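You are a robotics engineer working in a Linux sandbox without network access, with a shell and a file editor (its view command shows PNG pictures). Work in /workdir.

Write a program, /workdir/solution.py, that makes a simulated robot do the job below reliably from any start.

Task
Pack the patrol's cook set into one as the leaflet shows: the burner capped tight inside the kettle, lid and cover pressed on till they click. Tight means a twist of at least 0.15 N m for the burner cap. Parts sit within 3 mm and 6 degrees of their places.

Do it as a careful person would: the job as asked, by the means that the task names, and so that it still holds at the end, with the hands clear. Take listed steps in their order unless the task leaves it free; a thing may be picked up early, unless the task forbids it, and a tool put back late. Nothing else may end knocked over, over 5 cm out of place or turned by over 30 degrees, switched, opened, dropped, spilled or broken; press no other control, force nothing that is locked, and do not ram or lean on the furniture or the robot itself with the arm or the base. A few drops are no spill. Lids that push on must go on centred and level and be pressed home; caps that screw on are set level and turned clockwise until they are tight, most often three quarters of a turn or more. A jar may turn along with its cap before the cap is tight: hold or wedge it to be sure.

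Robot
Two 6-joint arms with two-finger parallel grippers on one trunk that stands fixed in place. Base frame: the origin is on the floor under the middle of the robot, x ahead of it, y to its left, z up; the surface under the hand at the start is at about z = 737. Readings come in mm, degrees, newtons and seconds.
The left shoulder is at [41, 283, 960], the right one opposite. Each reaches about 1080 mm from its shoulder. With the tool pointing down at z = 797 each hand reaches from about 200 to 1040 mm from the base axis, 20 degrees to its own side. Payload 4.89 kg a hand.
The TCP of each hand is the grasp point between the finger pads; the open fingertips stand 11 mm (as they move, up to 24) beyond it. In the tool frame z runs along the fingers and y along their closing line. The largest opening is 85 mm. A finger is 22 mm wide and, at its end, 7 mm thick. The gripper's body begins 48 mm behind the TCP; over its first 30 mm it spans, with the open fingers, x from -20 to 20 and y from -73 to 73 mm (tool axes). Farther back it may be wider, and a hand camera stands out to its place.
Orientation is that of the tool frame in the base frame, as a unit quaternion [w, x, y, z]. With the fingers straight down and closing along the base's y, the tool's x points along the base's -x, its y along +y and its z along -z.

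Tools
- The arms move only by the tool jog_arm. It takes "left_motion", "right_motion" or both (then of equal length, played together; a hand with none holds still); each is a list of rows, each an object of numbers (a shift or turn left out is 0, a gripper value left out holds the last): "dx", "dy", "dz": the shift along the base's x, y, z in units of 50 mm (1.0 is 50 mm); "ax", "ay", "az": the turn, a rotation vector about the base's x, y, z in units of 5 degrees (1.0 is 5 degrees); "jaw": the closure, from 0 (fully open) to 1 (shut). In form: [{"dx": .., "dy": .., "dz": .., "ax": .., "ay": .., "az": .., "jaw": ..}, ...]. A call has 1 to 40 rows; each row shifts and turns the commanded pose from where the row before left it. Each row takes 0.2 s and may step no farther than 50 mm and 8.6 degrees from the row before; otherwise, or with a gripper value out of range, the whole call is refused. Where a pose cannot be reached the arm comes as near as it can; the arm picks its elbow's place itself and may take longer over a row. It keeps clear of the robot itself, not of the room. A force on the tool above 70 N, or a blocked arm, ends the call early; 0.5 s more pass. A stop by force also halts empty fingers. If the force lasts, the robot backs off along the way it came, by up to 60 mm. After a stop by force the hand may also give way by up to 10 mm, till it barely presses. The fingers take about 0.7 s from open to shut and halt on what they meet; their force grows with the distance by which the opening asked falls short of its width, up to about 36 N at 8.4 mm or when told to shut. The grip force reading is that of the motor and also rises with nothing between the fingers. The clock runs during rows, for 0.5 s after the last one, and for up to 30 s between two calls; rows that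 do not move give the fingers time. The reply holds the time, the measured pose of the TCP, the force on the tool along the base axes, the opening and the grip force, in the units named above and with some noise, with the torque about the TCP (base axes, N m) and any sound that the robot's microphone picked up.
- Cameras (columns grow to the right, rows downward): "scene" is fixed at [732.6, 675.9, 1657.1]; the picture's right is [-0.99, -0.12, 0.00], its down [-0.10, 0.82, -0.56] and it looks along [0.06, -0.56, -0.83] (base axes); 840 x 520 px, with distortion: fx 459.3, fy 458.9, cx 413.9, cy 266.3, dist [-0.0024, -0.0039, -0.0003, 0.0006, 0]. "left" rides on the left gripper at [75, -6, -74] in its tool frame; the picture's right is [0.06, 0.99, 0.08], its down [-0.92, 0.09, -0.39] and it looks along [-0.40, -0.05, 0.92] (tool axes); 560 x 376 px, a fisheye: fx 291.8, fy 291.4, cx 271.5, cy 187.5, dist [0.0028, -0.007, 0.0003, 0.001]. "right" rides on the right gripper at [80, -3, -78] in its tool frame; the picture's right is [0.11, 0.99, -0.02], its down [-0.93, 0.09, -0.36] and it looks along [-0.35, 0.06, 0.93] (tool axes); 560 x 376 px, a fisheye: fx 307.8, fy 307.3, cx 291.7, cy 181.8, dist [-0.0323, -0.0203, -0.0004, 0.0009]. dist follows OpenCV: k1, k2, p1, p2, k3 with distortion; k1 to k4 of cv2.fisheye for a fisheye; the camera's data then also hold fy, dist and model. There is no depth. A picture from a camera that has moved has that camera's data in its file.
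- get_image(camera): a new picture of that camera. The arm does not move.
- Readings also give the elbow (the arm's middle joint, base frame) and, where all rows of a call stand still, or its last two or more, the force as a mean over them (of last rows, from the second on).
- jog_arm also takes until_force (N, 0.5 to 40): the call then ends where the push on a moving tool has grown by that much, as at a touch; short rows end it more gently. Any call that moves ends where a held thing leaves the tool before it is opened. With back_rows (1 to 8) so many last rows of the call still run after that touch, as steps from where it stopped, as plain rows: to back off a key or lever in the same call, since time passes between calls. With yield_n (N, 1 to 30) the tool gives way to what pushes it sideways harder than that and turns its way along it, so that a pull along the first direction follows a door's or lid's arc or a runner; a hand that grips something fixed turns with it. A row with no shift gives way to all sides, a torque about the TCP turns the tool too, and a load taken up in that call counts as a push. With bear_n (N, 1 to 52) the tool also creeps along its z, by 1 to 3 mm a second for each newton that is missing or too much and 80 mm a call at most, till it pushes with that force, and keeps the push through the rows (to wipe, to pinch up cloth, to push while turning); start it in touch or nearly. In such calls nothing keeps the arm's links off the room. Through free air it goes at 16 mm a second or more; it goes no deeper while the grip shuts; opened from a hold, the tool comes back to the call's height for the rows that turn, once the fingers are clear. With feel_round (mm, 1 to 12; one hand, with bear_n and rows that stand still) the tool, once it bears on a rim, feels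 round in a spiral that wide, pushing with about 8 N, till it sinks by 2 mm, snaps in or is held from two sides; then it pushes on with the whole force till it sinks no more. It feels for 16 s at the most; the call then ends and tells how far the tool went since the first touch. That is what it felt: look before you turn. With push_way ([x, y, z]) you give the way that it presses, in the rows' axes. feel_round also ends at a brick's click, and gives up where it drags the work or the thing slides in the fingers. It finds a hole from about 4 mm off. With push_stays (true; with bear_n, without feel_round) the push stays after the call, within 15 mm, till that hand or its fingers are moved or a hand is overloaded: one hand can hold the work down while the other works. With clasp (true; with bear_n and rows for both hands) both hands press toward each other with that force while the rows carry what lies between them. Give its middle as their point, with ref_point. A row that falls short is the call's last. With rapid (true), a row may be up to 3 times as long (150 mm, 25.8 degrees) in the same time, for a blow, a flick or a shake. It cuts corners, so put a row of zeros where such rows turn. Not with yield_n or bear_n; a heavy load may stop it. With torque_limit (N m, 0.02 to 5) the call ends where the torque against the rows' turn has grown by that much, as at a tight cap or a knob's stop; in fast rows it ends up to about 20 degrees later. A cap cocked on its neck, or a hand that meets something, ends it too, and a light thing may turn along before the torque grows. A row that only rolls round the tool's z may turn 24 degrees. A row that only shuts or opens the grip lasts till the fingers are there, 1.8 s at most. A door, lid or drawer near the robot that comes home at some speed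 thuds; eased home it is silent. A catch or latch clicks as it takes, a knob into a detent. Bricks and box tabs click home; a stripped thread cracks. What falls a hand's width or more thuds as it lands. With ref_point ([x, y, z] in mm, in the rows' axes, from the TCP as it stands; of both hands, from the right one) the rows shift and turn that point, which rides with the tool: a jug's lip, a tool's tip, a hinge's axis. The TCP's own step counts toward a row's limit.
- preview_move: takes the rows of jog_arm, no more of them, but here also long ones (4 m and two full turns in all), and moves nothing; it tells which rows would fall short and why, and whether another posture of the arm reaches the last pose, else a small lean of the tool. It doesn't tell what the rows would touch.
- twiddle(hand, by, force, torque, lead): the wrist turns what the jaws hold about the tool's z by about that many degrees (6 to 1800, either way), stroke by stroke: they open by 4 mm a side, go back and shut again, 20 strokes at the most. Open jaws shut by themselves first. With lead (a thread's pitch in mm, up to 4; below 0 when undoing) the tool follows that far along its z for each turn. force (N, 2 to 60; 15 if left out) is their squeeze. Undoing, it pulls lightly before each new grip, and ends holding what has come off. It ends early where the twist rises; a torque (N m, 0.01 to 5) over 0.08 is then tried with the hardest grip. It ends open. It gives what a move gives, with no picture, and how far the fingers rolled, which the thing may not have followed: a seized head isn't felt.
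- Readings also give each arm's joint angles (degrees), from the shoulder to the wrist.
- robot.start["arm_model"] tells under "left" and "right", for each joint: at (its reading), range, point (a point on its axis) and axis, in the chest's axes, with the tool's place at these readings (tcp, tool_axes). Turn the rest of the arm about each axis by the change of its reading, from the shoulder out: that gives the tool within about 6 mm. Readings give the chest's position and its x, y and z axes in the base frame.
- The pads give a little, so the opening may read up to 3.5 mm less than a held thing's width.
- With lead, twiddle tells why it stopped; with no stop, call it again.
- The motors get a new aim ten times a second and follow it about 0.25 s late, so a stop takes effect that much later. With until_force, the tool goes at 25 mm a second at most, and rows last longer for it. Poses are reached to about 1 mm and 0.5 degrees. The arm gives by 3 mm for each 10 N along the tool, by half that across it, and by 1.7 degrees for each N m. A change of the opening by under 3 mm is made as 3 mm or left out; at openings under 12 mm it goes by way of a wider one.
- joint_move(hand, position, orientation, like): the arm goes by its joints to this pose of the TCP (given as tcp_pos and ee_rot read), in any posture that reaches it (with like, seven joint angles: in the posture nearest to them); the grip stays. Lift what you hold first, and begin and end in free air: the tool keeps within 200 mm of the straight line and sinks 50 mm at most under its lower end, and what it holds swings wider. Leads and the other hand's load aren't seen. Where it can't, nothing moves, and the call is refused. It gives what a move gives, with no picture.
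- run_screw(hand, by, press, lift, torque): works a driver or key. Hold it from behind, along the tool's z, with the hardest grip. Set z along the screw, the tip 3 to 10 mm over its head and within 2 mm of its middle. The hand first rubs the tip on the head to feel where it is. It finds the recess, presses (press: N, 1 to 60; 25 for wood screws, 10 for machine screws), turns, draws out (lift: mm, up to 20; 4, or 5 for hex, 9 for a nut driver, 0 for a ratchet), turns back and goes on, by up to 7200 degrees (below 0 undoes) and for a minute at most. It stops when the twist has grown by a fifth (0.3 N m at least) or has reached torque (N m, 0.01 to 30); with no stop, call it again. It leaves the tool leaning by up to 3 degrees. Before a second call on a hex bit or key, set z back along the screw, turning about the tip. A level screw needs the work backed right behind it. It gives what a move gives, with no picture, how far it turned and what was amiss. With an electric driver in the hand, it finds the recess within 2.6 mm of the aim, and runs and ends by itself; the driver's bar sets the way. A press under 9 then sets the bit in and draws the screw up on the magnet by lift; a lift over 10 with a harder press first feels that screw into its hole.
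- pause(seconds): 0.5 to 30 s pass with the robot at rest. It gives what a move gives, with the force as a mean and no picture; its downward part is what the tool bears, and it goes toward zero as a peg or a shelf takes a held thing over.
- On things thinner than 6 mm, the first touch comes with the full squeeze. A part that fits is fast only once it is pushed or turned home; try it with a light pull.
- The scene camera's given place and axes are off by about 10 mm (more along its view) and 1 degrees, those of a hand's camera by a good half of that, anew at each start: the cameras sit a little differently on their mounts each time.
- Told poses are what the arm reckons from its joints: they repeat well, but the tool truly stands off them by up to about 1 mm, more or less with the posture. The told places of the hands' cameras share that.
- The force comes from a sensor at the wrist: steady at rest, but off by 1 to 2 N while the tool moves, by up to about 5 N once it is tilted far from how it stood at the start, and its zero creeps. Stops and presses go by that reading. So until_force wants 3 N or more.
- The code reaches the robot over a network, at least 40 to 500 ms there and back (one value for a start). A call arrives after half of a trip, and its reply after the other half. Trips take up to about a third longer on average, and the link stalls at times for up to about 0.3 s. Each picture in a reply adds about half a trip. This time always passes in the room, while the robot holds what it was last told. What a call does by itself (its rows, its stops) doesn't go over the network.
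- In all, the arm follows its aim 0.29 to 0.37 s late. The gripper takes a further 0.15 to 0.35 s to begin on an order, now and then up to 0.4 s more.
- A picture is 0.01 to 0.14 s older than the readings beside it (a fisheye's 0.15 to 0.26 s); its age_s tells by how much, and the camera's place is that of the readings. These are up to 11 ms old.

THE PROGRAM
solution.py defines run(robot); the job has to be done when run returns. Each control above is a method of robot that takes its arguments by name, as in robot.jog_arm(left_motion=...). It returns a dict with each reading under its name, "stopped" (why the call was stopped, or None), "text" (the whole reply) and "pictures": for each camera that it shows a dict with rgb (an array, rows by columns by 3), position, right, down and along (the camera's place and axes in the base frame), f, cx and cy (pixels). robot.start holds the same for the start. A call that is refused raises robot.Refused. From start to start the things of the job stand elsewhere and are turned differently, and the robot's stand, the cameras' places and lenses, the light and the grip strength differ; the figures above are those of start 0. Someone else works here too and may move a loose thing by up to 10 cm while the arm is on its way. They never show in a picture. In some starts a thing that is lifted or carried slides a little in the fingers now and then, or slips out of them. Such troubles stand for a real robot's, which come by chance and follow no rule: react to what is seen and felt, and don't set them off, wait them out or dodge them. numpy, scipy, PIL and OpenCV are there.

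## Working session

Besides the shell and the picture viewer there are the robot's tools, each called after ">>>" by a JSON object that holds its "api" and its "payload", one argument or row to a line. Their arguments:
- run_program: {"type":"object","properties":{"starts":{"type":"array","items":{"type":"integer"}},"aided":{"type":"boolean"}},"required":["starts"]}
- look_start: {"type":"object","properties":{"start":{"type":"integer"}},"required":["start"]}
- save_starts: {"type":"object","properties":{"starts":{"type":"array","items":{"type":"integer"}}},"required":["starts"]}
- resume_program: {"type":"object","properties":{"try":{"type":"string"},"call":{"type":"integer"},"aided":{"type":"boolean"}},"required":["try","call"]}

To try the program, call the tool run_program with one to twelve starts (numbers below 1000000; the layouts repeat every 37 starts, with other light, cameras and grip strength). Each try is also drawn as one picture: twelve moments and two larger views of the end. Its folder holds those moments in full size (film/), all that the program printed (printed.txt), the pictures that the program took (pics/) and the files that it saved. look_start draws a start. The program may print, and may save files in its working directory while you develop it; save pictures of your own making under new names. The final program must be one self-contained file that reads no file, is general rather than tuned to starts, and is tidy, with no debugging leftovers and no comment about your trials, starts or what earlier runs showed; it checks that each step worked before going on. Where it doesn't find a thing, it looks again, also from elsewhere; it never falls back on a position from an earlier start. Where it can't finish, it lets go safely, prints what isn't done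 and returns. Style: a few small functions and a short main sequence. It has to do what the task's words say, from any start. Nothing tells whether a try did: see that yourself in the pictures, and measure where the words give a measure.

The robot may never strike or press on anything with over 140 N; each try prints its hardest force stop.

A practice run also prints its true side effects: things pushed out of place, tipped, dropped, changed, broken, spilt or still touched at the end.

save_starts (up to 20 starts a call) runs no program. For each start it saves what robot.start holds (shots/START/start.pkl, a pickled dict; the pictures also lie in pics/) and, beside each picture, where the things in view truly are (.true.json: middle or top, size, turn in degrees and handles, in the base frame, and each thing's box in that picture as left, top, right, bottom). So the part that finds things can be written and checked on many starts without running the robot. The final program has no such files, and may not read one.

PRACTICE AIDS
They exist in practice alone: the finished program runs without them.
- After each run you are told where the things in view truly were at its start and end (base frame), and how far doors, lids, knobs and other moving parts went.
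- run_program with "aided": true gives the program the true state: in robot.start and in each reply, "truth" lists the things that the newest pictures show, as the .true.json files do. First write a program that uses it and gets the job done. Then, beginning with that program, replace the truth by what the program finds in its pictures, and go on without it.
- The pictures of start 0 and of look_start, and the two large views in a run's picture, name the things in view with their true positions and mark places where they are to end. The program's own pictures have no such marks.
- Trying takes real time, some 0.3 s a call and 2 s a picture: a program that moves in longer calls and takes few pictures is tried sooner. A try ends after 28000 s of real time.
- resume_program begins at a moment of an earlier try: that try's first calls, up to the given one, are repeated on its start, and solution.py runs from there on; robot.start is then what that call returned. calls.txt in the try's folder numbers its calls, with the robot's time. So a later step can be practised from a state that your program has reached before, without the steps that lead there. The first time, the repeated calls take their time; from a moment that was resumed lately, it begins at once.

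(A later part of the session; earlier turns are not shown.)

View /workdir/v/m.png

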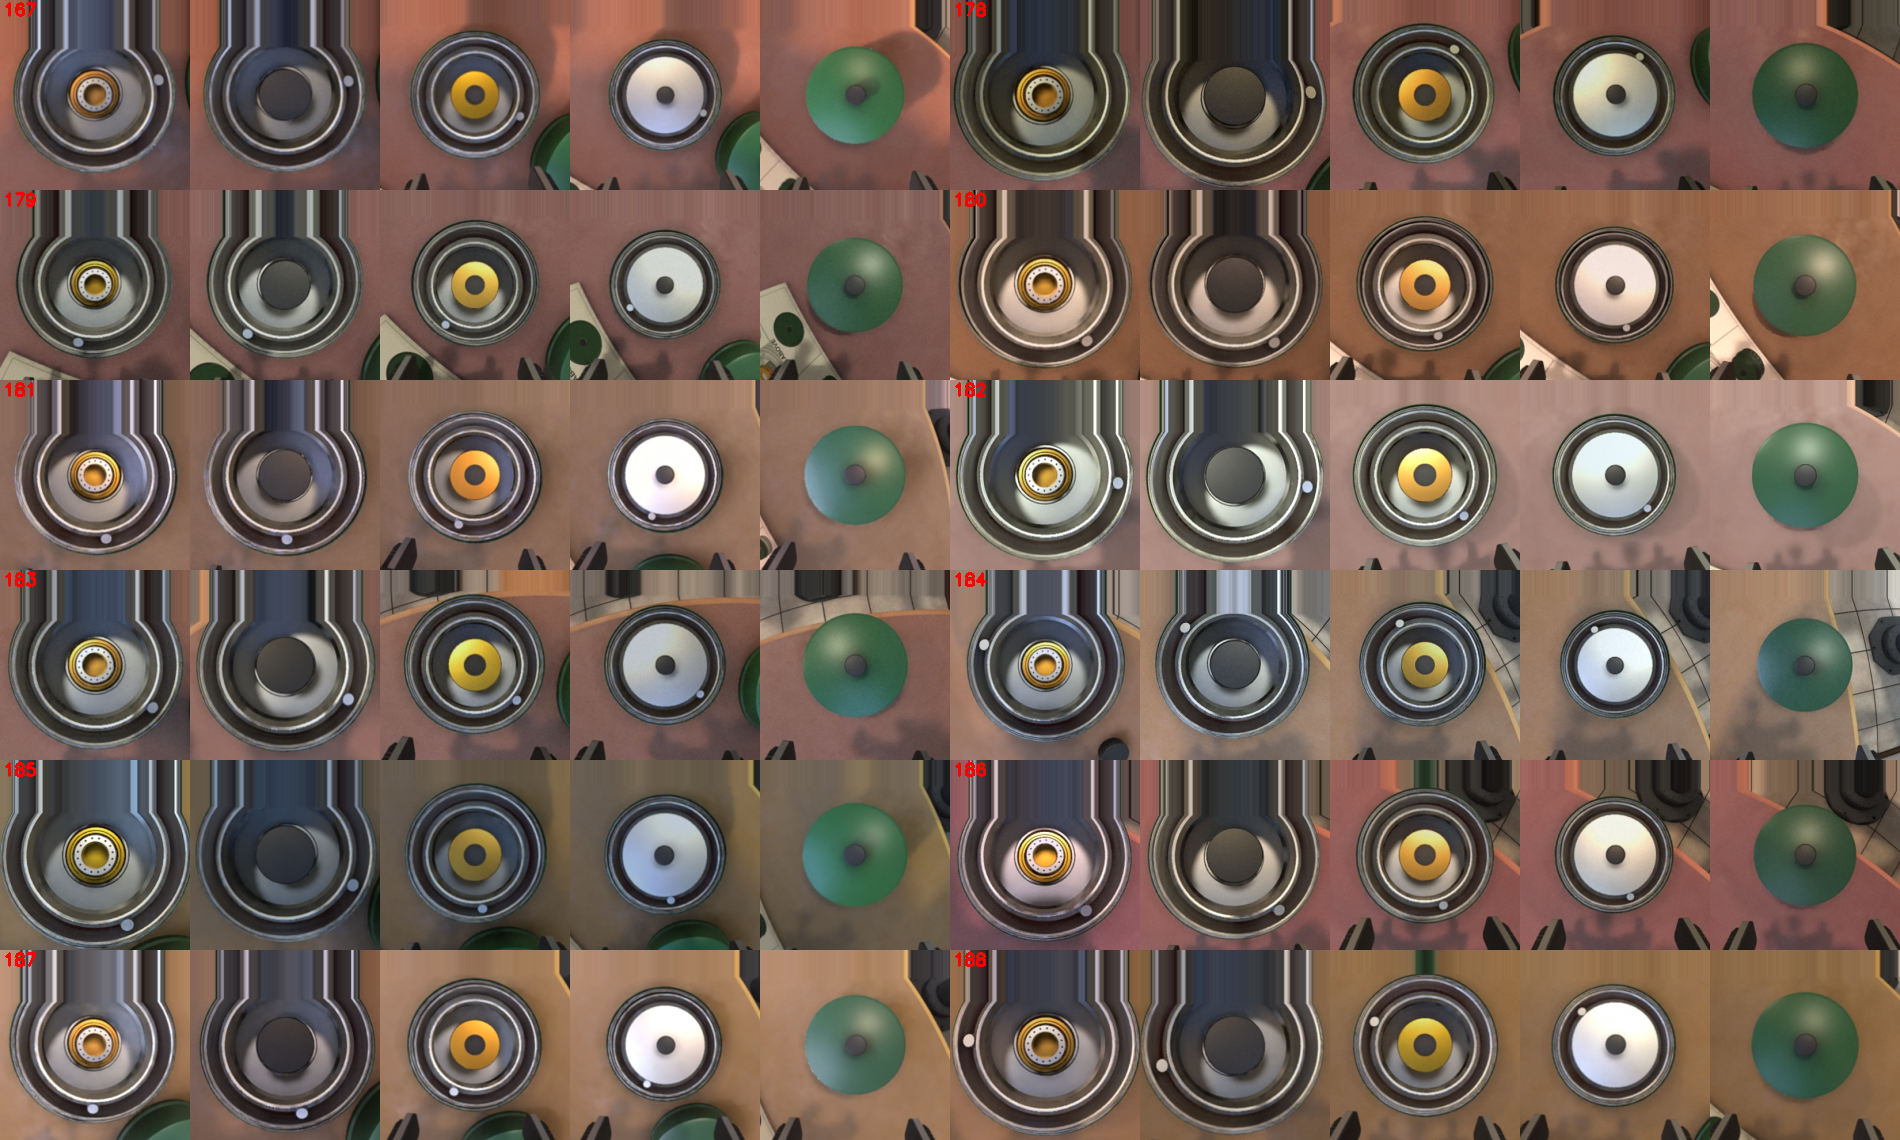

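```bash
cd /workdir && sed -n 1,420p solution.py
```

```text
"""Packs the cook set: nests the pots, caps the burner in the kettle, presses lid and cover on.

Every part is round, so the hand cameras find it by its circular edges.
Units are mm, degrees and newtons. A pose is [x, y, z, yaw, pitch, roll] of the TCP;
with all angles zero the fingers point straight down and the camera is on the robot's side.
"""
from collections import namedtuple
from copy import copy
from dataclasses import dataclass, replace

import cv2
import numpy as np
from scipy.ndimage import maximum_filter1d
from scipy.signal import fftconvolve
from scipy.spatial import ConvexHull
from scipy.spatial.transform import Rotation

DOWN = Rotation.from_quat([0, 1, 0, 0])
UP = np.array([0, 0, 1, 0, 0, 0.])
REACH = 804       # longest usable stretch from shoulder to wrist
SEEN = .25        # match score from which a part counts as found
CENTRED = 1.1     # a part farther than this from its place is set again
AXES = np.arange(0, 180, 12)   # directions tried for a part that lies on its side
GREEN, BRASS, GREY, ANY = (-1.25, 1, 0), (0, 1, -1.25), (0, -1, 1.3), (0, 0, 0)
# The small parts have one smooth face and one patterned face, which tell which way up they are.
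SMOOTH_TOP = {'burner': False, 'flame ring': False, 'cap': True, 'simmer ring': True}


class Trouble(Exception):
    """A step did not turn out as it should, and may be tried again."""


class Hopeless(Exception):
    """The job cannot be finished."""


@dataclass(eq=False)
class Part:
    name: str
    host: str        # the part that it is centred on
    radius: float
    height: float
    seat: float      # height of its foot over the table when it is set in its place
    wall: float      # radius of the wall to pinch; 0 for a grip across the middle
    width: float     # its thickness between the fingers
    depth: float     # how far the fingertips reach below its top to pack it ...
    deep: float      # ... and to move it about on the table
    tint: tuple      # weights of red, green and blue whose sum its colour makes positive
    rings: list      # edges as (radius, height, 1 if brighter outside, -1 if darker, else 0)
    drop: float = 0  # height from which it slides home where the fingers have no room to follow
    foot: np.ndarray = None   # where the middle of its underside was last seen

    def resize(self, factor):
        for size in ('radius', 'height', 'seat', 'wall', 'width', 'depth', 'deep'):
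            setattr(self, size, getattr(self, size) * factor)
        self.rings = [(r * factor, h * factor, sign) for r, h, sign in self.rings]

    @property
    def rims(self):
        """The edges that neither its wall nor its contents can hide."""
        return [ring for ring in self.rings if ring[1] > 8]


def cook_set():
    """The parts at their nominal size, in the leaflet's order."""
    return [
        Part('stand', '', 82.8, 48, 0, 80.8, 3, 16, 16, GREEN,
             [(82.6, 47.2, 0), (80.8, 48.1, 1), (79, 5.6, -1)]),
        Part('large billy', 'stand', 77, 51.9, 3.85, 75, 3, 12.5, 16, GREY,
             [(77, 52, -1), (75.2, 51.1, 1), (73.1, 5.3, -1)], drop=7),
        Part('medium billy', 'stand', 71.3, 55.9, 7.7, 69, 3, 12.5, 16, GREY,
             [(71.2, 56, -1), (69.5, 55, 1), (67.3, 5.3, -1)], drop=7),
        Part('small billy', 'stand', 65.5, 59.6, 11.55, 63.1, 3, 12.5, 16, GREY,
             [(65.4, 59.6, -1), (63.7, 58.6, 1), (61.5, 5.3, -1)], drop=7),
        Part('kettle', 'stand', 59.7, 59.6, 15.4, 44.9, 3, 8, 9, GREY,
             [(44.6, 60.6, 1), (47, 60.8, -1), (25.9, 5.2, -1)]),
        Part('burner', 'kettle', 24, 25, 19.25, 0, 41, 7, 7.5, BRASS,
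             [(18.1, 25.9, 1), (19.8, 26.4, -1), (24.1, 18.8, 0)]),
        Part('flame ring', 'burner', 16.4, 17.4, 34.7, 0, 31.2, 6.5, 13, GREY,
             [(10.3, 18.5, 1), (15.7, 18.4, -1)]),
        Part('cap', 'burner', 24, 19.6, 39.9, 0, 47.7, 8, 15, GREY,
             [(22.5, 20.3, -1), (23.9, 19, 1)]),
        Part('simmer ring', 'cap', 28, 13.5, 45.5, 0, 56, 6.5, 10, BRASS,
             [(11.3, 14.6, 1), (27.2, 14.4, 0)], drop=7.5),
        Part('lid', 'kettle', 47.6, 22.1, 70.5, 0, 20.6, 11, 11, GREY,
             [(10.6, 21.7, 1), (47.8, 9.2, 0)]),
        Part('cover', 'stand', 86.4, 74.6, 43.5, 0, 30.5, 19, 19, GREEN,
             [(14.9, 75, 0), (81.3, 53.5, 0)]),
    ]


# ---------------------------------------------------------------- geometry

def unit(angle):
    return np.array([np.cos(np.radians(angle)), np.sin(np.radians(angle))])


def apart(a, b):
    """Horizontal distance."""
    return np.linalg.norm(a[..., :2] - b[..., :2], axis=-1)


def grid_between(low, high, step):
    return np.moveaxis(np.mgrid[low[0]:high[0]:step, low[1]:high[1]:step], 0, -1)


def attitude(pose):
    return Rotation.from_euler('ZYX', pose[-3:], degrees=True) * DOWN


def angles(rotation, near_yaw):
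    yaw, pitch, roll = (rotation * DOWN.inv()).as_euler('ZYX', degrees=True)
    return near_yaw + (yaw - near_yaw + 180) % 360 - 180, pitch, roll


def row_between(start, end):
    turn = (attitude(end) * attitude(start).inv()).as_rotvec(degrees=True)
    return dict(zip(('dx', 'dy', 'dz', 'ax', 'ay', 'az'), np.r_[(end - start)[:3] / 50, turn / 5].tolist()))


def outline(rings):
    """Points round each ring, from the middle of the part's foot."""
    circle = unit(np.arange(0, 360, 6)).T
    return np.array([np.c_[r * circle, np.full(len(circle), h)] for r, h, _ in rings])


def fingertip(gap):
    """How far the fingertips stand beyond the TCP at this opening."""
    return np.interp(gap, [0, 26, 40, 51, 65, 75, 85], [23.5, 23.3, 21.9, 20, 17, 14.3, 10.8])


# ---------------------------------------------------------------- seeing

class View:
    """A picture of a hand's fisheye camera; `error` is the turn and shift of its mount."""

    def __init__(self, picture, error):
        self.picture, self.error = picture, error
        self.position = np.array(picture['position'])
        self.axes = np.array([picture[axis] for axis in ('right', 'down', 'along')])
        self.centre = np.array([picture['cx'], picture['cy']])
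        self.image = cv2.GaussianBlur(np.float32(picture['rgb']), (0, 0), .6)

    def filtered(self, tint):
        """The same view, showing only how strong this colour is: grey edges vanish in it."""
        view = copy(self)
        view.image = np.dstack([self.image @ np.float32(np.sign(tint))] * 3)
        return view

    def project(self, points, error=None):
        error = self.error if error is None else error
        axes = Rotation.from_rotvec(error[:3], degrees=True).as_matrix() @ self.axes
        rays = (points - self.position) @ axes.T + error[3:]
        across = np.hypot(rays[..., :1], rays[..., 1:2]) + 1e-9
        theta = np.arctan2(across, rays[..., 2:])
        theta *= np.polyval([*self.picture['dist'][::-1], 1], np.minimum(theta, 1.2) ** 2)
        return rays[..., :2] * theta / across * [self.picture['f'], self.picture['fy']] + self.centre

    def shows(self, pixels):
        inside = ((pixels > 2) & (pixels < np.array(self.image.shape[1::-1]) - 3)).all(-1)
        return inside & (apart(pixels, self.centre) < .95 * self.picture['f'])

    def sample(self, pixels):
        return cv2.remap(self.image, np.float32(pixels), None, cv2.INTER_CUBIC,
                         borderMode=cv2.BORDER_REPLICATE)

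    def from_above(self, grid, z):
        """Colours, edges (complex, of length below 1) and coverage of a level plane."""
        pixels = self.project(np.dstack([grid, np.full(grid.shape[:2], z)]))
        covered = self.shows(pixels) & (apart(grid, self.position) < 330 + .5 * (self.position[2] - z))
        colours = cv2.GaussianBlur(self.sample(pixels), (0, 0), .7)
        slope = np.gradient(colours, axis=0) + 1j * np.gradient(colours, axis=1)
        return colours, slope * (covered / np.sqrt((abs(slope) ** 2).sum(2) + 25))[..., None], covered

    def edges_near(self, pixels, normals, signs, blur):
        """For each pixel, the distance along its normal to an edge, and that edge's clearness."""
        steps = np.linspace(-2.5, 2.5, int(10 * blur) | 1) * blur
        lines = pixels[:, None] + normals[:, None] * steps[:, None]
        beside = normals[:, None, ::-1] * [1, -1]
        slope = np.gradient(np.mean([self.sample(lines + k * beside) for k in (-1, 0, 1)], 0), steps, axis=1)
        energy = (slope ** 2).sum(2) * (slope.sum(2) * signs[:, None] >= 0) * np.exp(-.5 * (steps / blur) ** 2)
        return energy ** 2 @ steps / ((energy ** 2).sum(1) + 1e-9), energy.max(1) / (energy.max(1) + 30)


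def mean_edges(views, grid, z):
    """The edges that the views agree on in a level plane, as complex numbers of twice their angle."""
    _, edges, covered = zip(*(view.from_above(grid, z) for view in views))
    return sum((edge ** 2).sum(2) for edge in edges) / np.minimum(sum(covered) + 1, len(views))


def ring_kernel(radius, order):
    """Averages round a circle, turning each value back by `order` times its direction."""
    span = np.arange(-int(radius) - 3, int(radius) + 4)
    offsets = -(span[:, None] + 1j * span)
    weights = np.exp(-(abs(offsets) - radius) ** 2 / .7)
    return weights / weights.sum() * np.exp(-1j * order * np.angle(offsets))


def match(views, part, grid, slack=1):
    """How well, from 0 to 1, the views show the part standing at each grid point."""
    def round_circle(field, radius, order=0):
        return fftconvolve(field, ring_kernel(radius / (grid[1, 0, 0] - grid[0, 0, 0]), order), 'same').real

    total = coverage = 0
    for view in views:
        score = 0
        for radius, height, sign in part.rings:
            colours, edges, covered = view.from_above(grid, part.foot[2] + height)
            edge = round_circle((edges ** 2).sum(2), radius, 2)
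            if sign:
                edge = (edge + sign * round_circle(edges.sum(2) / 3 ** .5, radius, 1)) / 2
            score = score + edge / len(part.rings)
        tint = round_circle(covered * (colours @ part.tint) / (abs(colours).mean(2) + 20), .82 * radius)
        total = total + cv2.dilate(score + 3 * np.minimum(tint, 0), np.ones((slack, slack)))
        coverage = coverage + round_circle(covered, radius)
    return total / np.maximum(coverage + .2, 1)


def match_lying(views, part, grid):
    """Like match, for each of the AXES: a part on its side shows two pairs of straight edges."""
    span, pairs = np.arange(-40, 41, grid[1, 0, 0] - grid[0, 0, 0]), []
    sizes = part.height / 2, part.radius
    for (across, along), height, yaws in ((sizes, 1.6, AXES), (sizes[::-1], 1.1, AXES + 90)):
        turns = np.exp(-1j * np.radians(yaws))[:, None, None]
        offsets = (span[:, None] + 1j * span) * turns
        weights = np.exp(-(abs(offsets.real) - across) ** 2 / 3) * (abs(offsets.imag) < .8 * along)
        lines = (mean_edges(views, grid, part.foot[2] + height * part.radius) * turns ** 2).real
        pairs.append(fftconvolve(lines, weights / weights.sum((1, 2), keepdims=True), 'same', axes=(1, 2)))
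    return np.sqrt(np.maximum(pairs, 0).prod(0))


def fit(views, rings, pixels_of, guess, spread, blurs):
    """Adjusts the parameters of pixels_of(view, parameters) till the rings lie on edges."""
    signs, spread = np.array(rings)[:, 2:], np.array(spread)
    change = np.zeros(len(guess))
    for blur in blurs:
        normal_matrix, pull = np.eye(len(guess)) * blur ** 2, -change * blur ** 2
        for view in views:
            now = guess + spread * change
            pixels = pixels_of(view, now)
            shown = view.shows(pixels)
            if not shown.any():
                continue
            normals = (np.roll(pixels, -1, 1) - np.roll(pixels, 1, 1))[shown][:, ::-1] * [-1, 1]
            normals /= np.linalg.norm(normals, axis=1, keepdims=True)
            misses, clearness = view.edges_near(pixels[shown], normals, (signs * shown)[shown], blur)
            slopes = np.array([((pixels_of(view, now + nudge) - pixels)[shown] * normals).sum(1) * 1e3
                               for nudge in np.diag(spread) * 1e-3])
            weighted = slopes * clearness / (1 + (2 * misses / blur) ** 2)
            normal_matrix += weighted @ slopes.T
            pull += weighted @ misses
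        change += np.linalg.solve(normal_matrix, pull)
    return guess + spread * change


def locate(view, part, span):
    """Where the view shows the part, within span of its last place, and how well."""
    border = span + part.radius + 5
    grid = grid_between(part.foot - border, part.foot + border, 1.)
    score = np.where(apart(grid, part.foot) < span, match([view], part, grid), -1)
    guess = np.r_[grid.reshape(-1, 2)[score.argmax()], part.foot[2]]
    foot = fit([view], part.rings, lambda _, foot: view.project(outline(part.rings) + foot),
               guess, [5, 5, 1], (2, 1.5, 1.5, 1, 1, 1))
    return foot[:2], score.max()


# ---------------------------------------------------------------- moving

class Arm:
    """One of the robot's arms, moved by absolute poses."""

    def __init__(self, robot, side):
        self.robot, self.side, self.reply = robot, side, robot.start
        self.sign = 1 if side == 'left' else -1
        self.base = np.add(robot.start['arm_model'][side]['point'][0], robot.start['chest position'])
        self.aim = self.pose   # the commanded pose, from which the next rows start
        self.heard = ''
        camera, to_tool = robot.start['pictures'][side], attitude(self.aim).inv()
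        self.camera_place = to_tool.apply(camera['position'] - self.aim[:3])
        self.sight_behind = np.degrees(camera['cy'] / camera['fy'] + np.arcsin(to_tool.apply(camera['along'])[0]))
        self.camera_error = np.zeros(6)

    def read(self, name):
        return self.reply[f'{self.side}_{name}']

    @property
    def pose(self):
        position = np.array(self.read('tcp_pos'))
        rotation = Rotation.from_quat(np.roll(self.read('ee_rot'), -1))
        return np.r_[position, angles(rotation, self.heading(position))]

    def heading(self, point):
        """Direction of the arm's plane with the hand over this point: the middle of its yaws."""
        x, y = point[:2] - self.base[:2]
        return np.degrees(np.arctan2(y, x) + self.sign * np.arcsin(133 / np.hypot(x, y)))

    def stretch(self, pose):
        """Distance from the shoulder to the first wrist joint in this pose."""
        along = attitude(pose).apply([0, 0, 1])
        wrist = pose[:3] - 242 * along
        normal = np.r_[unit(self.heading(wrist) + 90), 0]
        link = np.cross(along, normal)
        span = wrist - 100 * link / np.linalg.norm(link) - self.base
        return np.linalg.norm(span - normal * (span @ normal))

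    def within_reach(self, pose):
        pose = np.array(pose, float)
        while self.stretch(pose) > REACH + 3:
            pose[:2] -= 2 * unit(self.heading(pose))
        return pose

    def play(self, poses, step=40, gap=None, rest=2, **limits):
        """Goes through the poses, setting the opening on the way; returns why it stopped, if it did."""
        way = [self.aim]
        for start, end in zip([self.aim, *poses], poses):
            count = int(max(np.linalg.norm((end - start)[:3]) / step, abs(end - start)[3:].sum() / min(step, 8))) + 1
            way += [self.within_reach(pose) for pose in np.linspace(start, end, count + 1)[1:]]
        rows = [row_between(a, b) for a, b in zip(way, way[1:])] + [{'dx': 0} for _ in range(rest)]
        if gap is not None:
            rows[0]['jaw'] = float(max(1 - gap / 85, 0))
        for first in range(0, len(rows), 40):
            self.reply = self.robot.jog_arm(**{f'{self.side}_motion': rows[first:first + 40]}, **limits)
            self.heard += str(self.reply.get('heard') or '')
            if self.reply['stopped'] or 'out of reach' in self.reply['text']:
                self.aim = self.pose
                return self.reply['stopped'] or 'out of reach'
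        miss = self.pose - way[-1]
        pushing = miss[2] > 1 and self.read('ft_force')[2] > 2
        self.aim = way[-1] + (.5 * miss if poses and not pushing else 0)

    def move(self, *poses, **options):
        if stopped := self.play(poses, **options):
            raise Trouble(stopped)

    def travel(self, pose, height, **options):
        """Goes to the pose, crossing over at this height at least."""
        here = self.aim
        self.move(here + UP * max(height - here[2], 0), pose + UP * max(height - pose[2], 0), pose, **options)

    def settle(self, pose):
        """Goes to a pose nearby as exactly as the arm can."""
        for _ in range(5):
            if np.linalg.norm((self.pose - pose) * [1, 1, .5, .5, .3, .3]) > .45:
                self.move(pose)

    def feel(self, pose, slowly=10):
        """Goes down toward the pose, the last part slowly, till it touches; returns the height left."""
        heights = np.arange(0, np.clip(self.aim[2] - pose[2], 1, slowly), 1.2)[::-1]
        self.play([pose + height * UP for height in heights], step=2.5, rest=0, until_force=3.5)
        return self.pose[2] - pose[2]

    def push(self, force):
        """Changes the downward push to this force, making up for the way the arm gives."""
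        give = np.r_[.083 * unit(self.heading(self.aim)), .58, 0, 0, 0]
        for share in (.7, 1):
            self.play([self.aim - share * give * (force - self.read('ft_force')[2])], step=4)

    def open_to(self, gap):
        self.play([], gap=gap, rest=4)

    def look(self):
        return View(self.robot.get_image(camera=self.side)['pictures'][self.side], self.camera_error)


class Grasp(namedtuple('Grasp', 'arm part depth twist side lean')):
    """A way to hold a part: yaw from the arm's heading, side of the wall, outward lean."""

    def pose(self, foot, slide=np.zeros(5)):
        """The hand's pose with the part upright at foot, after a slide (shift, tilt) in the fingers."""
        part, yaw = self.part, self.arm.heading(foot) + self.twist
        depth = self.depth - 5 * np.sin(np.radians(self.lean))
        pinched = foot + np.r_[self.side * part.wall * unit(yaw + 90), part.height - depth]
        pad = slide[:3] + [-6 * np.sign(self.lean), 0, fingertip(part.width)]
        rotation = attitude([yaw, self.lean, 0]) * Rotation.from_rotvec([*-slide[3:], 0], degrees=True)
        return np.r_[pinched - rotation.apply(pad), angles(rotation, yaw)]

    def foot(self):
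        """Where the held part's foot is now."""
        pose, hand = self.pose(self.part.foot), self.arm.aim
        return hand[:3] + (attitude(hand) * attitude(pose).inv()).apply(self.part.foot - pose[:3])

    def reaches(self, foot):
        return self.arm.stretch(self.pose(foot)) < REACH

    def holds(self):
        return max(1.2, self.part.width - 4) < self.arm.read('finger_gap') < self.part.width + 4

    def seen_slide(self):
        """How the part lies in the fingers, by the hand's camera."""
        view, hand, part = self.arm.look(), self.arm.pose, self.part

        def pixels_of(_, slide):
            held = self.pose(part.foot, slide)
            turn = (attitude(held) * attitude(hand).inv()).as_matrix()
            return view.project((outline(part.rings) + part.foot - held[:3]) @ turn + hand[:3])

        tilt = part.radius / 20
        return fit([view], part.rings, pixels_of, np.zeros(5), [.3, .5, 3, tilt, tilt],
                   (8, 6, 4, 3, 2, 2, 1.5, 1.5, 1, 1))


# ---------------------------------------------------------------- the table and what stands on it

class Bench:
    """Knows where the parts are, and finds them again."""
    GRID = grid_between((330, -830), (1200, 830), 2.5)

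    def __init__(self, robot):
        self.arms = [Arm(robot, 'left'), Arm(robot, 'right')]
        self.working = self.arms[0]
        self.parts = {part.name: part for part in cook_set()}
        self.stack = [self.parts['stand']]
        self.z = 740.     # the table's rough height, till it is seen and felt
        self.areas = []
        for part in self.parts.values():
            part.foot = np.array([0, 0, self.z])

    def standing(self, but=()):
        """Rows of x, y, radius and top of the parts."""
        return np.array([[*part.foot[:2], part.radius, part.foot[2] + part.height]
```

>>> {"api": "run_program", "payload": {
  "starts": [189,190,191,192,193,194,195,196,197,198,199,200]
}}

```text
start 189: the program ran to its end; ended at 1141 s after 525 calls; force stops 0; side effects: cook burner on the floor; picture: runs/052_start189/film.png
truly, at the start (base frame, mm): cooker stand middle [830.0, 44.0, 757.0], turned -82.0 degrees; large billy middle [651.0, -156.0, 759.0], turned -90.0 degrees; medium billy middle [876.0, -165.0, 761.0], turned -118.0 degrees; small billy middle [861.0, 283.0, 763.0], turned -1.0 degrees; camp kettle middle [639.0, 243.0, 763.0], turned 109.0 degrees; spirit burner middle [625.0, 55.0, 745.0], turned -96.0 degrees; flame ring middle [657.0, 347.0, 741.0], turned -8.0 degrees; simmer ring middle [694.0, 460.0, 739.0], turned -73.0 degrees; burner cap middle [669.0, -32.0, 742.0], turned -157.0 degrees; camp kettle lid middle [849.0, 495.0, 744.0], turned -39.0 degrees; cooker cover middle [806.0, -478.0, 771.0], turned -112.0 degrees
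truly, at the end (base frame, mm): cooker stand middle [802.0, 18.0, 757.0], turned -85.0 degrees; large billy middle [803.0, 18.0, 763.0], turned -78.0 degrees; medium billy middle [806.0, 17.0, 769.0], turned -107.0 degrees; small billy middle [809.0, 18.0, 775.0], turned -20.0 degrees; camp kettle middle [812.0, 17.0, 779.0], turned 93.0 degrees; spirit burner middle [313.0, -46.0, 5.0], turned 75.0 degrees; flame ring middle [657.0, 347.0, 741.0], turned -8.0 degrees; simmer ring middle [694.0, 460.0, 739.0], turned -73.0 degrees; burner cap middle [669.0, -32.0, 742.0], turned -157.0 degrees; camp kettle lid middle [849.0, 495.0, 744.0], turned -39.0 degrees; cooker cover middle [806.0, -478.0, 771.0], turned -112.0 degrees
burner: it was not seen after its fall; trying again
burner: it was not seen after its fall; trying again
burner: it was not seen after its fall; trying again
burner: it was not seen after its fall; trying again
burner: it was not seen after its fall; trying again
burner: it was not seen after its fall; trying again
burner: it was not seen after its fall; trying again
burner: it was not seen after its fall; trying again
burner: it was not seen after its fall; trying again
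burner: it was not seen after its fall; trying again
Stopped: the burner would not go to its place. Not packed: burner, flame ring, cap, simmer ring, lid, cover.

start 190: the program ran to its end; ended at 1075 s after 512 calls; force stops 0; side effects: none; picture: runs/052_start190/film.png
truly, at the start (base frame, mm): cooker stand middle [893.0, 184.0, 770.0], turned -169.0 degrees; large billy middle [642.0, 226.0, 771.0], turned -88.0 degrees; medium billy middle [749.0, -134.0, 773.0], turned -167.0 degrees; small billy middle [838.0, -273.0, 775.0], turned 162.0 degrees; camp kettle middle [793.0, 364.0, 775.0], turned 95.0 degrees; spirit burner middle [501.0, 527.0, 758.0], turned -176.0 degrees; flame ring middle [733.0, 150.0, 755.0], turned -95.0 degrees; simmer ring middle [751.0, 64.0, 753.0], turned 83.0 degrees; burner cap middle [612.0, 415.0, 756.0], turned -84.0 degrees; camp kettle lid middle [718.0, 506.0, 757.0], turned -42.0 degrees; cooker cover middle [925.0, -71.0, 782.0], turned -64.0 degrees
truly, at the end (base frame, mm): cooker stand middle [682.0, 33.0, 770.0], turned 176.0 degrees; large billy middle [682.0, 32.0, 775.0], turned -104.0 degrees; medium billy middle [682.0, 32.0, 781.0], turned -156.0 degrees; small billy middle [681.0, 33.0, 786.0], turned -179.0 degrees; camp kettle middle [682.0, 32.0, 790.0], turned 59.0 degrees; camp kettle lid middle [682.0, 32.0, 824.0], turned -83.0 degrees; cooker cover middle [682.0, 33.0, 823.0], turned -51.0 degrees
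kettle: the fingers met something; trying again

start 191: the program ran to its end; ended at 1142 s after 532 calls; force stops 0; side effects: none; picture: runs/052_start191/film.png
truly, at the start (base frame, mm): cooker stand middle [799.0, 47.0, 763.0], turned 83.0 degrees; large billy middle [842.0, -166.0, 765.0], turned -87.0 degrees; medium billy middle [686.0, -359.0, 767.0], turned 4.0 degrees; small billy middle [628.0, -180.0, 769.0], turned -119.0 degrees; camp kettle middle [605.0, 250.0, 769.0], turned -177.0 degrees; spirit burner middle [585.0, 449.0, 752.0], turned -45.0 degrees; flame ring middle [576.0, 102.0, 748.0], turned 167.0 degrees; simmer ring middle [656.0, 51.0, 746.0], turned 82.0 degrees; burner cap middle [704.0, 545.0, 749.0], turned -119.0 degrees; camp kettle lid middle [866.0, 428.0, 751.0], turned -95.0 degrees; cooker cover middle [777.0, 285.0, 776.0], turned -109.0 degrees
truly, at the end (base frame, mm): cooker stand middle [793.0, 18.0, 763.0], turned 80.0 degrees; large billy middle [794.0, 17.0, 769.0], turned -77.0 degrees; cooker cover middle [793.0, 18.0, 817.0], turned -132.0 degrees
medium billy: stopped in row 6 (right hand): the held thing left the tool; the commanded pose is now the measured one; trying again
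medium billy: the medium billy was not where it had been; trying again

start 192: the program ran to its end; ended at 1138 s after 527 calls; force stops 0; side effects: none; picture: runs/052_start192/film.png
truly, at the start (base frame, mm): cooker stand middle [858.0, -47.0, 772.0], turned -81.0 degrees; large billy middle [866.0, -250.0, 774.0], turned -87.0 degrees; medium billy middle [969.0, 222.0, 776.0], turned 172.0 degrees; small billy middle [681.0, -261.0, 778.0], turned -143.0 degrees; camp kettle middle [752.0, 183.0, 778.0], turned 29.0 degrees; spirit burner middle [803.0, 306.0, 761.0], turned 61.0 degrees; flame ring middle [702.0, 11.0, 757.0], turned -114.0 degrees; simmer ring middle [698.0, 390.0, 755.0], turned -82.0 degrees; burner cap middle [897.0, 82.0, 758.0], turned 82.0 degrees; camp kettle lid middle [834.0, 514.0, 759.0], turned -61.0 degrees; cooker cover middle [767.0, -487.0, 785.0], turned 65.0 degrees
truly, at the end (base frame, mm): cooker stand middle [758.0, -87.0, 772.0], turned -82.0 degrees; large billy middle [758.0, -87.0, 778.0], turned -75.0 degrees; medium billy middle [758.0, -88.0, 784.0], turned 149.0 degrees; small billy middle [757.0, -87.0, 790.0], turned -132.0 degrees; camp kettle middle [758.0, -87.0, 793.0], turned 6.0 degrees; camp kettle lid middle [758.0, -87.0, 829.0], turned -105.0 degrees; cooker cover middle [758.0, -87.0, 828.0], turned 97.0 degrees
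large billy: stopped in row 4 (right hand): the held thing left the tool; the commanded pose is now the measured one; trying again

start 193: the program ran to its end; ended at 1100 s after 520 calls; force stops 0; side effects: none; picture: runs/052_start193/film.png
truly, at the start (base frame, mm): cooker stand middle [799.0, -75.0, 773.0], turned -106.0 degrees; large billy middle [932.0, 189.0, 774.0], turned -83.0 degrees; medium billy middle [677.0, -284.0, 776.0], turned -42.0 degrees; small billy middle [765.0, -562.0, 778.0], turned -86.0 degrees; camp kettle middle [860.0, -293.0, 778.0], turned 52.0 degrees; spirit burner middle [663.0, -55.0, 761.0], turned -135.0 degrees; flame ring middle [944.0, 18.0, 757.0], turned -62.0 degrees; simmer ring middle [822.0, 314.0, 756.0], turned -169.0 degrees; burner cap middle [631.0, 303.0, 759.0], turned -51.0 degrees; camp kettle lid middle [718.0, 296.0, 760.0], turned 12.0 degrees; cooker cover middle [719.0, 110.0, 786.0], turned 61.0 degrees
truly, at the end (base frame, mm): cooker stand middle [781.0, -54.0, 773.0], turned -105.0 degrees; large billy middle [782.0, -54.0, 778.0], turned -101.0 degrees; cooker cover middle [781.0, -54.0, 827.0], turned 54.0 degrees

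start 194: the program ran to its end; ended at 1623 s after 721 calls; force stops 0; side effects: none; picture: runs/052_start194/film.png
truly, at the start (base frame, mm): cooker stand middle [915.0, -218.0, 765.0], turned -100.0 degrees; large billy middle [790.0, -14.0, 767.0], turned 174.0 degrees; medium billy middle [979.0, 17.0, 769.0], turned 173.0 degrees; small billy middle [797.0, -649.0, 770.0], turned -176.0 degrees; camp kettle middle [750.0, -435.0, 770.0], turned 171.0 degrees; spirit burner middle [939.0, 209.0, 754.0], turned -166.0 degrees; flame ring middle [757.0, -132.0, 750.0], turned 4.0 degrees; simmer ring middle [1046.0, -279.0, 748.0], turned 162.0 degrees; burner cap middle [843.0, 252.0, 751.0], turned -80.0 degrees; camp kettle lid middle [934.0, 332.0, 752.0], turned 25.0 degrees; cooker cover middle [942.0, -450.0, 778.0], turned 11.0 degrees
truly, at the end (base frame, mm): cooker stand middle [796.0, 2.0, 765.0], turned -83.0 degrees; large billy middle [796.0, 1.0, 770.0], turned -166.0 degrees; medium billy middle [793.0, 2.0, 776.0], turned 165.0 degrees; small billy middle [796.0, 3.0, 782.0], turned -130.0 degrees; camp kettle middle [795.0, 2.0, 785.0], turned -160.0 degrees; camp kettle lid middle [795.0, 2.0, 819.0], turned 1.0 degrees; cooker cover middle [796.0, 2.0, 818.0], turned 47.0 degrees
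large billy: the cover was not where it had been; trying again

start 195: the program ran to its end; ended at 1250 s after 541 calls; force stops 0; side effects: none; picture: runs/052_start195/film.png
truly, at the start (base frame, mm): cooker stand middle [892.0, -113.0, 768.0], turned -128.0 degrees; large billy middle [777.0, 150.0, 770.0], turned 71.0 degrees; medium billy middle [722.0, -445.0, 772.0], turned 113.0 degrees; small billy middle [956.0, 210.0, 774.0], turned -176.0 degrees; camp kettle middle [674.0, -257.0, 774.0], turned 41.0 degrees; spirit burner middle [705.0, -83.0, 757.0], turned 22.0 degrees; flame ring middle [741.0, -5.0, 753.0], turned 172.0 degrees; simmer ring middle [811.0, 286.0, 751.0], turned -152.0 degrees; burner cap middle [747.0, 372.0, 754.0], turned 166.0 degrees; camp kettle lid middle [984.0, 388.0, 755.0], turned 114.0 degrees; cooker cover middle [910.0, -357.0, 781.0], turned -101.0 degrees
truly, at the end (base frame, mm): cooker stand middle [735.0, -118.0, 768.0], turned -127.0 degrees; large billy middle [735.0, -117.0, 774.0], turned 52.0 degrees; medium billy middle [736.0, -118.0, 779.0], turned 139.0 degrees; small billy middle [734.0, -118.0, 785.0], turned 159.0 degrees; camp kettle middle [736.0, -118.0, 789.0], turned 51.0 degrees; camp kettle lid middle [736.0, -118.0, 823.0], turned 78.0 degrees; cooker cover middle [735.0, -118.0, 822.0], turned -82.0 degrees

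start 196: the program ran to its end; ended at 996 s after 495 calls; force stops 0; side effects: none; picture: runs/052_start196/film.png
truly, at the start (base frame, mm): cooker stand middle [898.0, 37.0, 766.0], turned -82.0 degrees; large billy middle [912.0, -158.0, 768.0], turned -68.0 degrees; medium billy middle [899.0, -399.0, 770.0], turned -116.0 degrees; small billy middle [745.0, -198.0, 772.0], turned 95.0 degrees; camp kettle middle [656.0, 193.0, 772.0], turned 44.0 degrees; spirit burner middle [645.0, 465.0, 755.0], turned 4.0 degrees; flame ring middle [749.0, 23.0, 751.0], turned -133.0 degrees; simmer ring middle [640.0, -77.0, 749.0], turned -63.0 degrees; burner cap middle [673.0, 408.0, 752.0], turned -161.0 degrees; camp kettle lid middle [880.0, 468.0, 754.0], turned 75.0 degrees; cooker cover middle [856.0, 267.0, 779.0], turned -87.0 degrees
truly, at the end (base frame, mm): cooker stand middle [759.0, 10.0, 766.0], turned -86.0 degrees; large billy middle [759.0, 9.0, 772.0], turned -55.0 degrees; cooker cover middle [759.0, 10.0, 820.0], turned -106.0 degrees

start 197: the program ran to its end; ended at 1019 s after 465 calls; force stops 0; side effects: none; picture: runs/052_start197/film.png
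truly, at the start (base frame, mm): cooker stand middle [737.0, -40.0, 769.0], turned -11.0 degrees; large billy middle [824.0, -222.0, 771.0], turned -113.0 degrees; medium billy middle [833.0, -447.0, 773.0], turned 81.0 degrees; small billy middle [632.0, -200.0, 775.0], turned 110.0 degrees; camp kettle middle [565.0, 209.0, 775.0], turned 95.0 degrees; spirit burner middle [552.0, 355.0, 757.0], turned 93.0 degrees; flame ring middle [574.0, 16.0, 753.0], turned 66.0 degrees; simmer ring middle [686.0, 141.0, 751.0], turned 23.0 degrees; burner cap middle [594.0, -41.0, 754.0], turned -119.0 degrees; camp kettle lid middle [748.0, 443.0, 755.0], turned -10.0 degrees; cooker cover middle [815.0, 242.0, 783.0], turned -70.0 degrees
truly, at the end (base frame, mm): cooker stand middle [737.0, -41.0, 769.0], turned -11.0 degrees; large billy middle [738.0, -40.0, 775.0], turned -98.0 degrees; cooker cover middle [737.0, -41.0, 826.0], turned -92.0 degrees

start 198: the program ran to its end; ended at 861 s after 394 calls; force stops 0; side effects: none; picture: runs/052_start198/film.png
truly, at the start (base frame, mm): cooker stand middle [707.0, 146.0, 773.0], turned -65.0 degrees; large billy middle [583.0, 306.0, 775.0], turned -67.0 degrees; medium billy middle [872.0, -54.0, 777.0], turned 167.0 degrees; small billy middle [620.0, -115.0, 779.0], turned -81.0 degrees; camp kettle middle [832.0, -276.0, 779.0], turned 60.0 degrees; spirit burner middle [575.0, 28.0, 762.0], turned -154.0 degrees; flame ring middle [524.0, 487.0, 758.0], turned 76.0 degrees; simmer ring middle [505.0, 611.0, 756.0], turned -81.0 degrees; burner cap middle [552.0, 143.0, 759.0], turned 178.0 degrees; camp kettle lid middle [640.0, 575.0, 760.0], turned -161.0 degrees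; cooker cover middle [746.0, 387.0, 786.0], turned -71.0 degrees; cook set leaflet middle [1001.0, 334.0, 880.0], turned -66.0 degrees
truly, at the end (base frame, mm): cooker stand middle [707.0, 146.0, 773.0], turned -65.0 degrees; large billy middle [708.0, 146.0, 779.0], turned -82.0 degrees; cooker cover middle [707.0, 146.0, 828.0], turned -91.0 degrees

start 199: the program ran to its end; ended at 1248 s after 524 calls; force stops 0; side effects: none; picture: runs/052_start199/film.png
truly, at the start (base frame, mm): cooker stand middle [784.0, 106.0, 772.0], turned -88.0 degrees; large billy middle [780.0, -383.0, 774.0], turned 28.0 degrees; medium billy middle [829.0, -139.0, 776.0], turned -120.0 degrees; small billy middle [657.0, -181.0, 778.0], turned -95.0 degrees; camp kettle middle [544.0, 211.0, 778.0], turned 105.0 degrees; spirit burner middle [489.0, 418.0, 760.0], turned 60.0 degrees; flame ring middle [542.0, 26.0, 756.0], turned -60.0 degrees; simmer ring middle [612.0, -45.0, 754.0], turned 28.0 degrees; burner cap middle [518.0, 328.0, 758.0], turned 19.0 degrees; camp kettle lid middle [713.0, 538.0, 759.0], turned 130.0 degrees; cooker cover middle [721.0, 316.0, 786.0], turned -87.0 degrees
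truly, at the end (base frame, mm): cooker stand middle [726.0, 54.0, 772.0], turned -93.0 degrees; large billy middle [727.0, 55.0, 778.0], turned 59.0 degrees; cooker cover middle [726.0, 54.0, 830.0], turned -104.0 degrees
cover: stopped in row 12 (left hand): the held thing left the tool; the commanded pose is now the measured one; trying again
cover: the cover was not where it had been; trying again

start 200: the program ran to its end; ended at 1173 s after 472 calls; force stops 0; side effects: none; picture: runs/052_start200/film.png
truly, at the start (base frame, mm): cooker stand middle [774.0, 35.0, 765.0], turned -71.0 degrees; large billy middle [829.0, -137.0, 767.0], turned -95.0 degrees; medium billy middle [696.0, -362.0, 769.0], turned -78.0 degrees; small billy middle [615.0, 206.0, 771.0], turned -83.0 degrees; camp kettle middle [674.0, -149.0, 771.0], turned 46.0 degrees; spirit burner middle [531.0, 462.0, 754.0], turned 51.0 degrees; flame ring middle [609.0, -36.0, 750.0], turned 44.0 degrees; simmer ring middle [865.0, 175.0, 748.0], turned -40.0 degrees; burner cap middle [639.0, 335.0, 751.0], turned -114.0 degrees; camp kettle lid middle [718.0, 486.0, 752.0], turned -164.0 degrees; cooker cover middle [777.0, 286.0, 779.0], turned -77.0 degrees
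truly, at the end (base frame, mm): cooker stand middle [775.0, 35.0, 765.0], turned -71.0 degrees; large billy middle [775.0, 34.0, 771.0], turned -83.0 degrees; cooker cover middle [775.0, 35.0, 822.0], turned -96.0 degrees
small billy: the small billy was not where it had been; trying again
```

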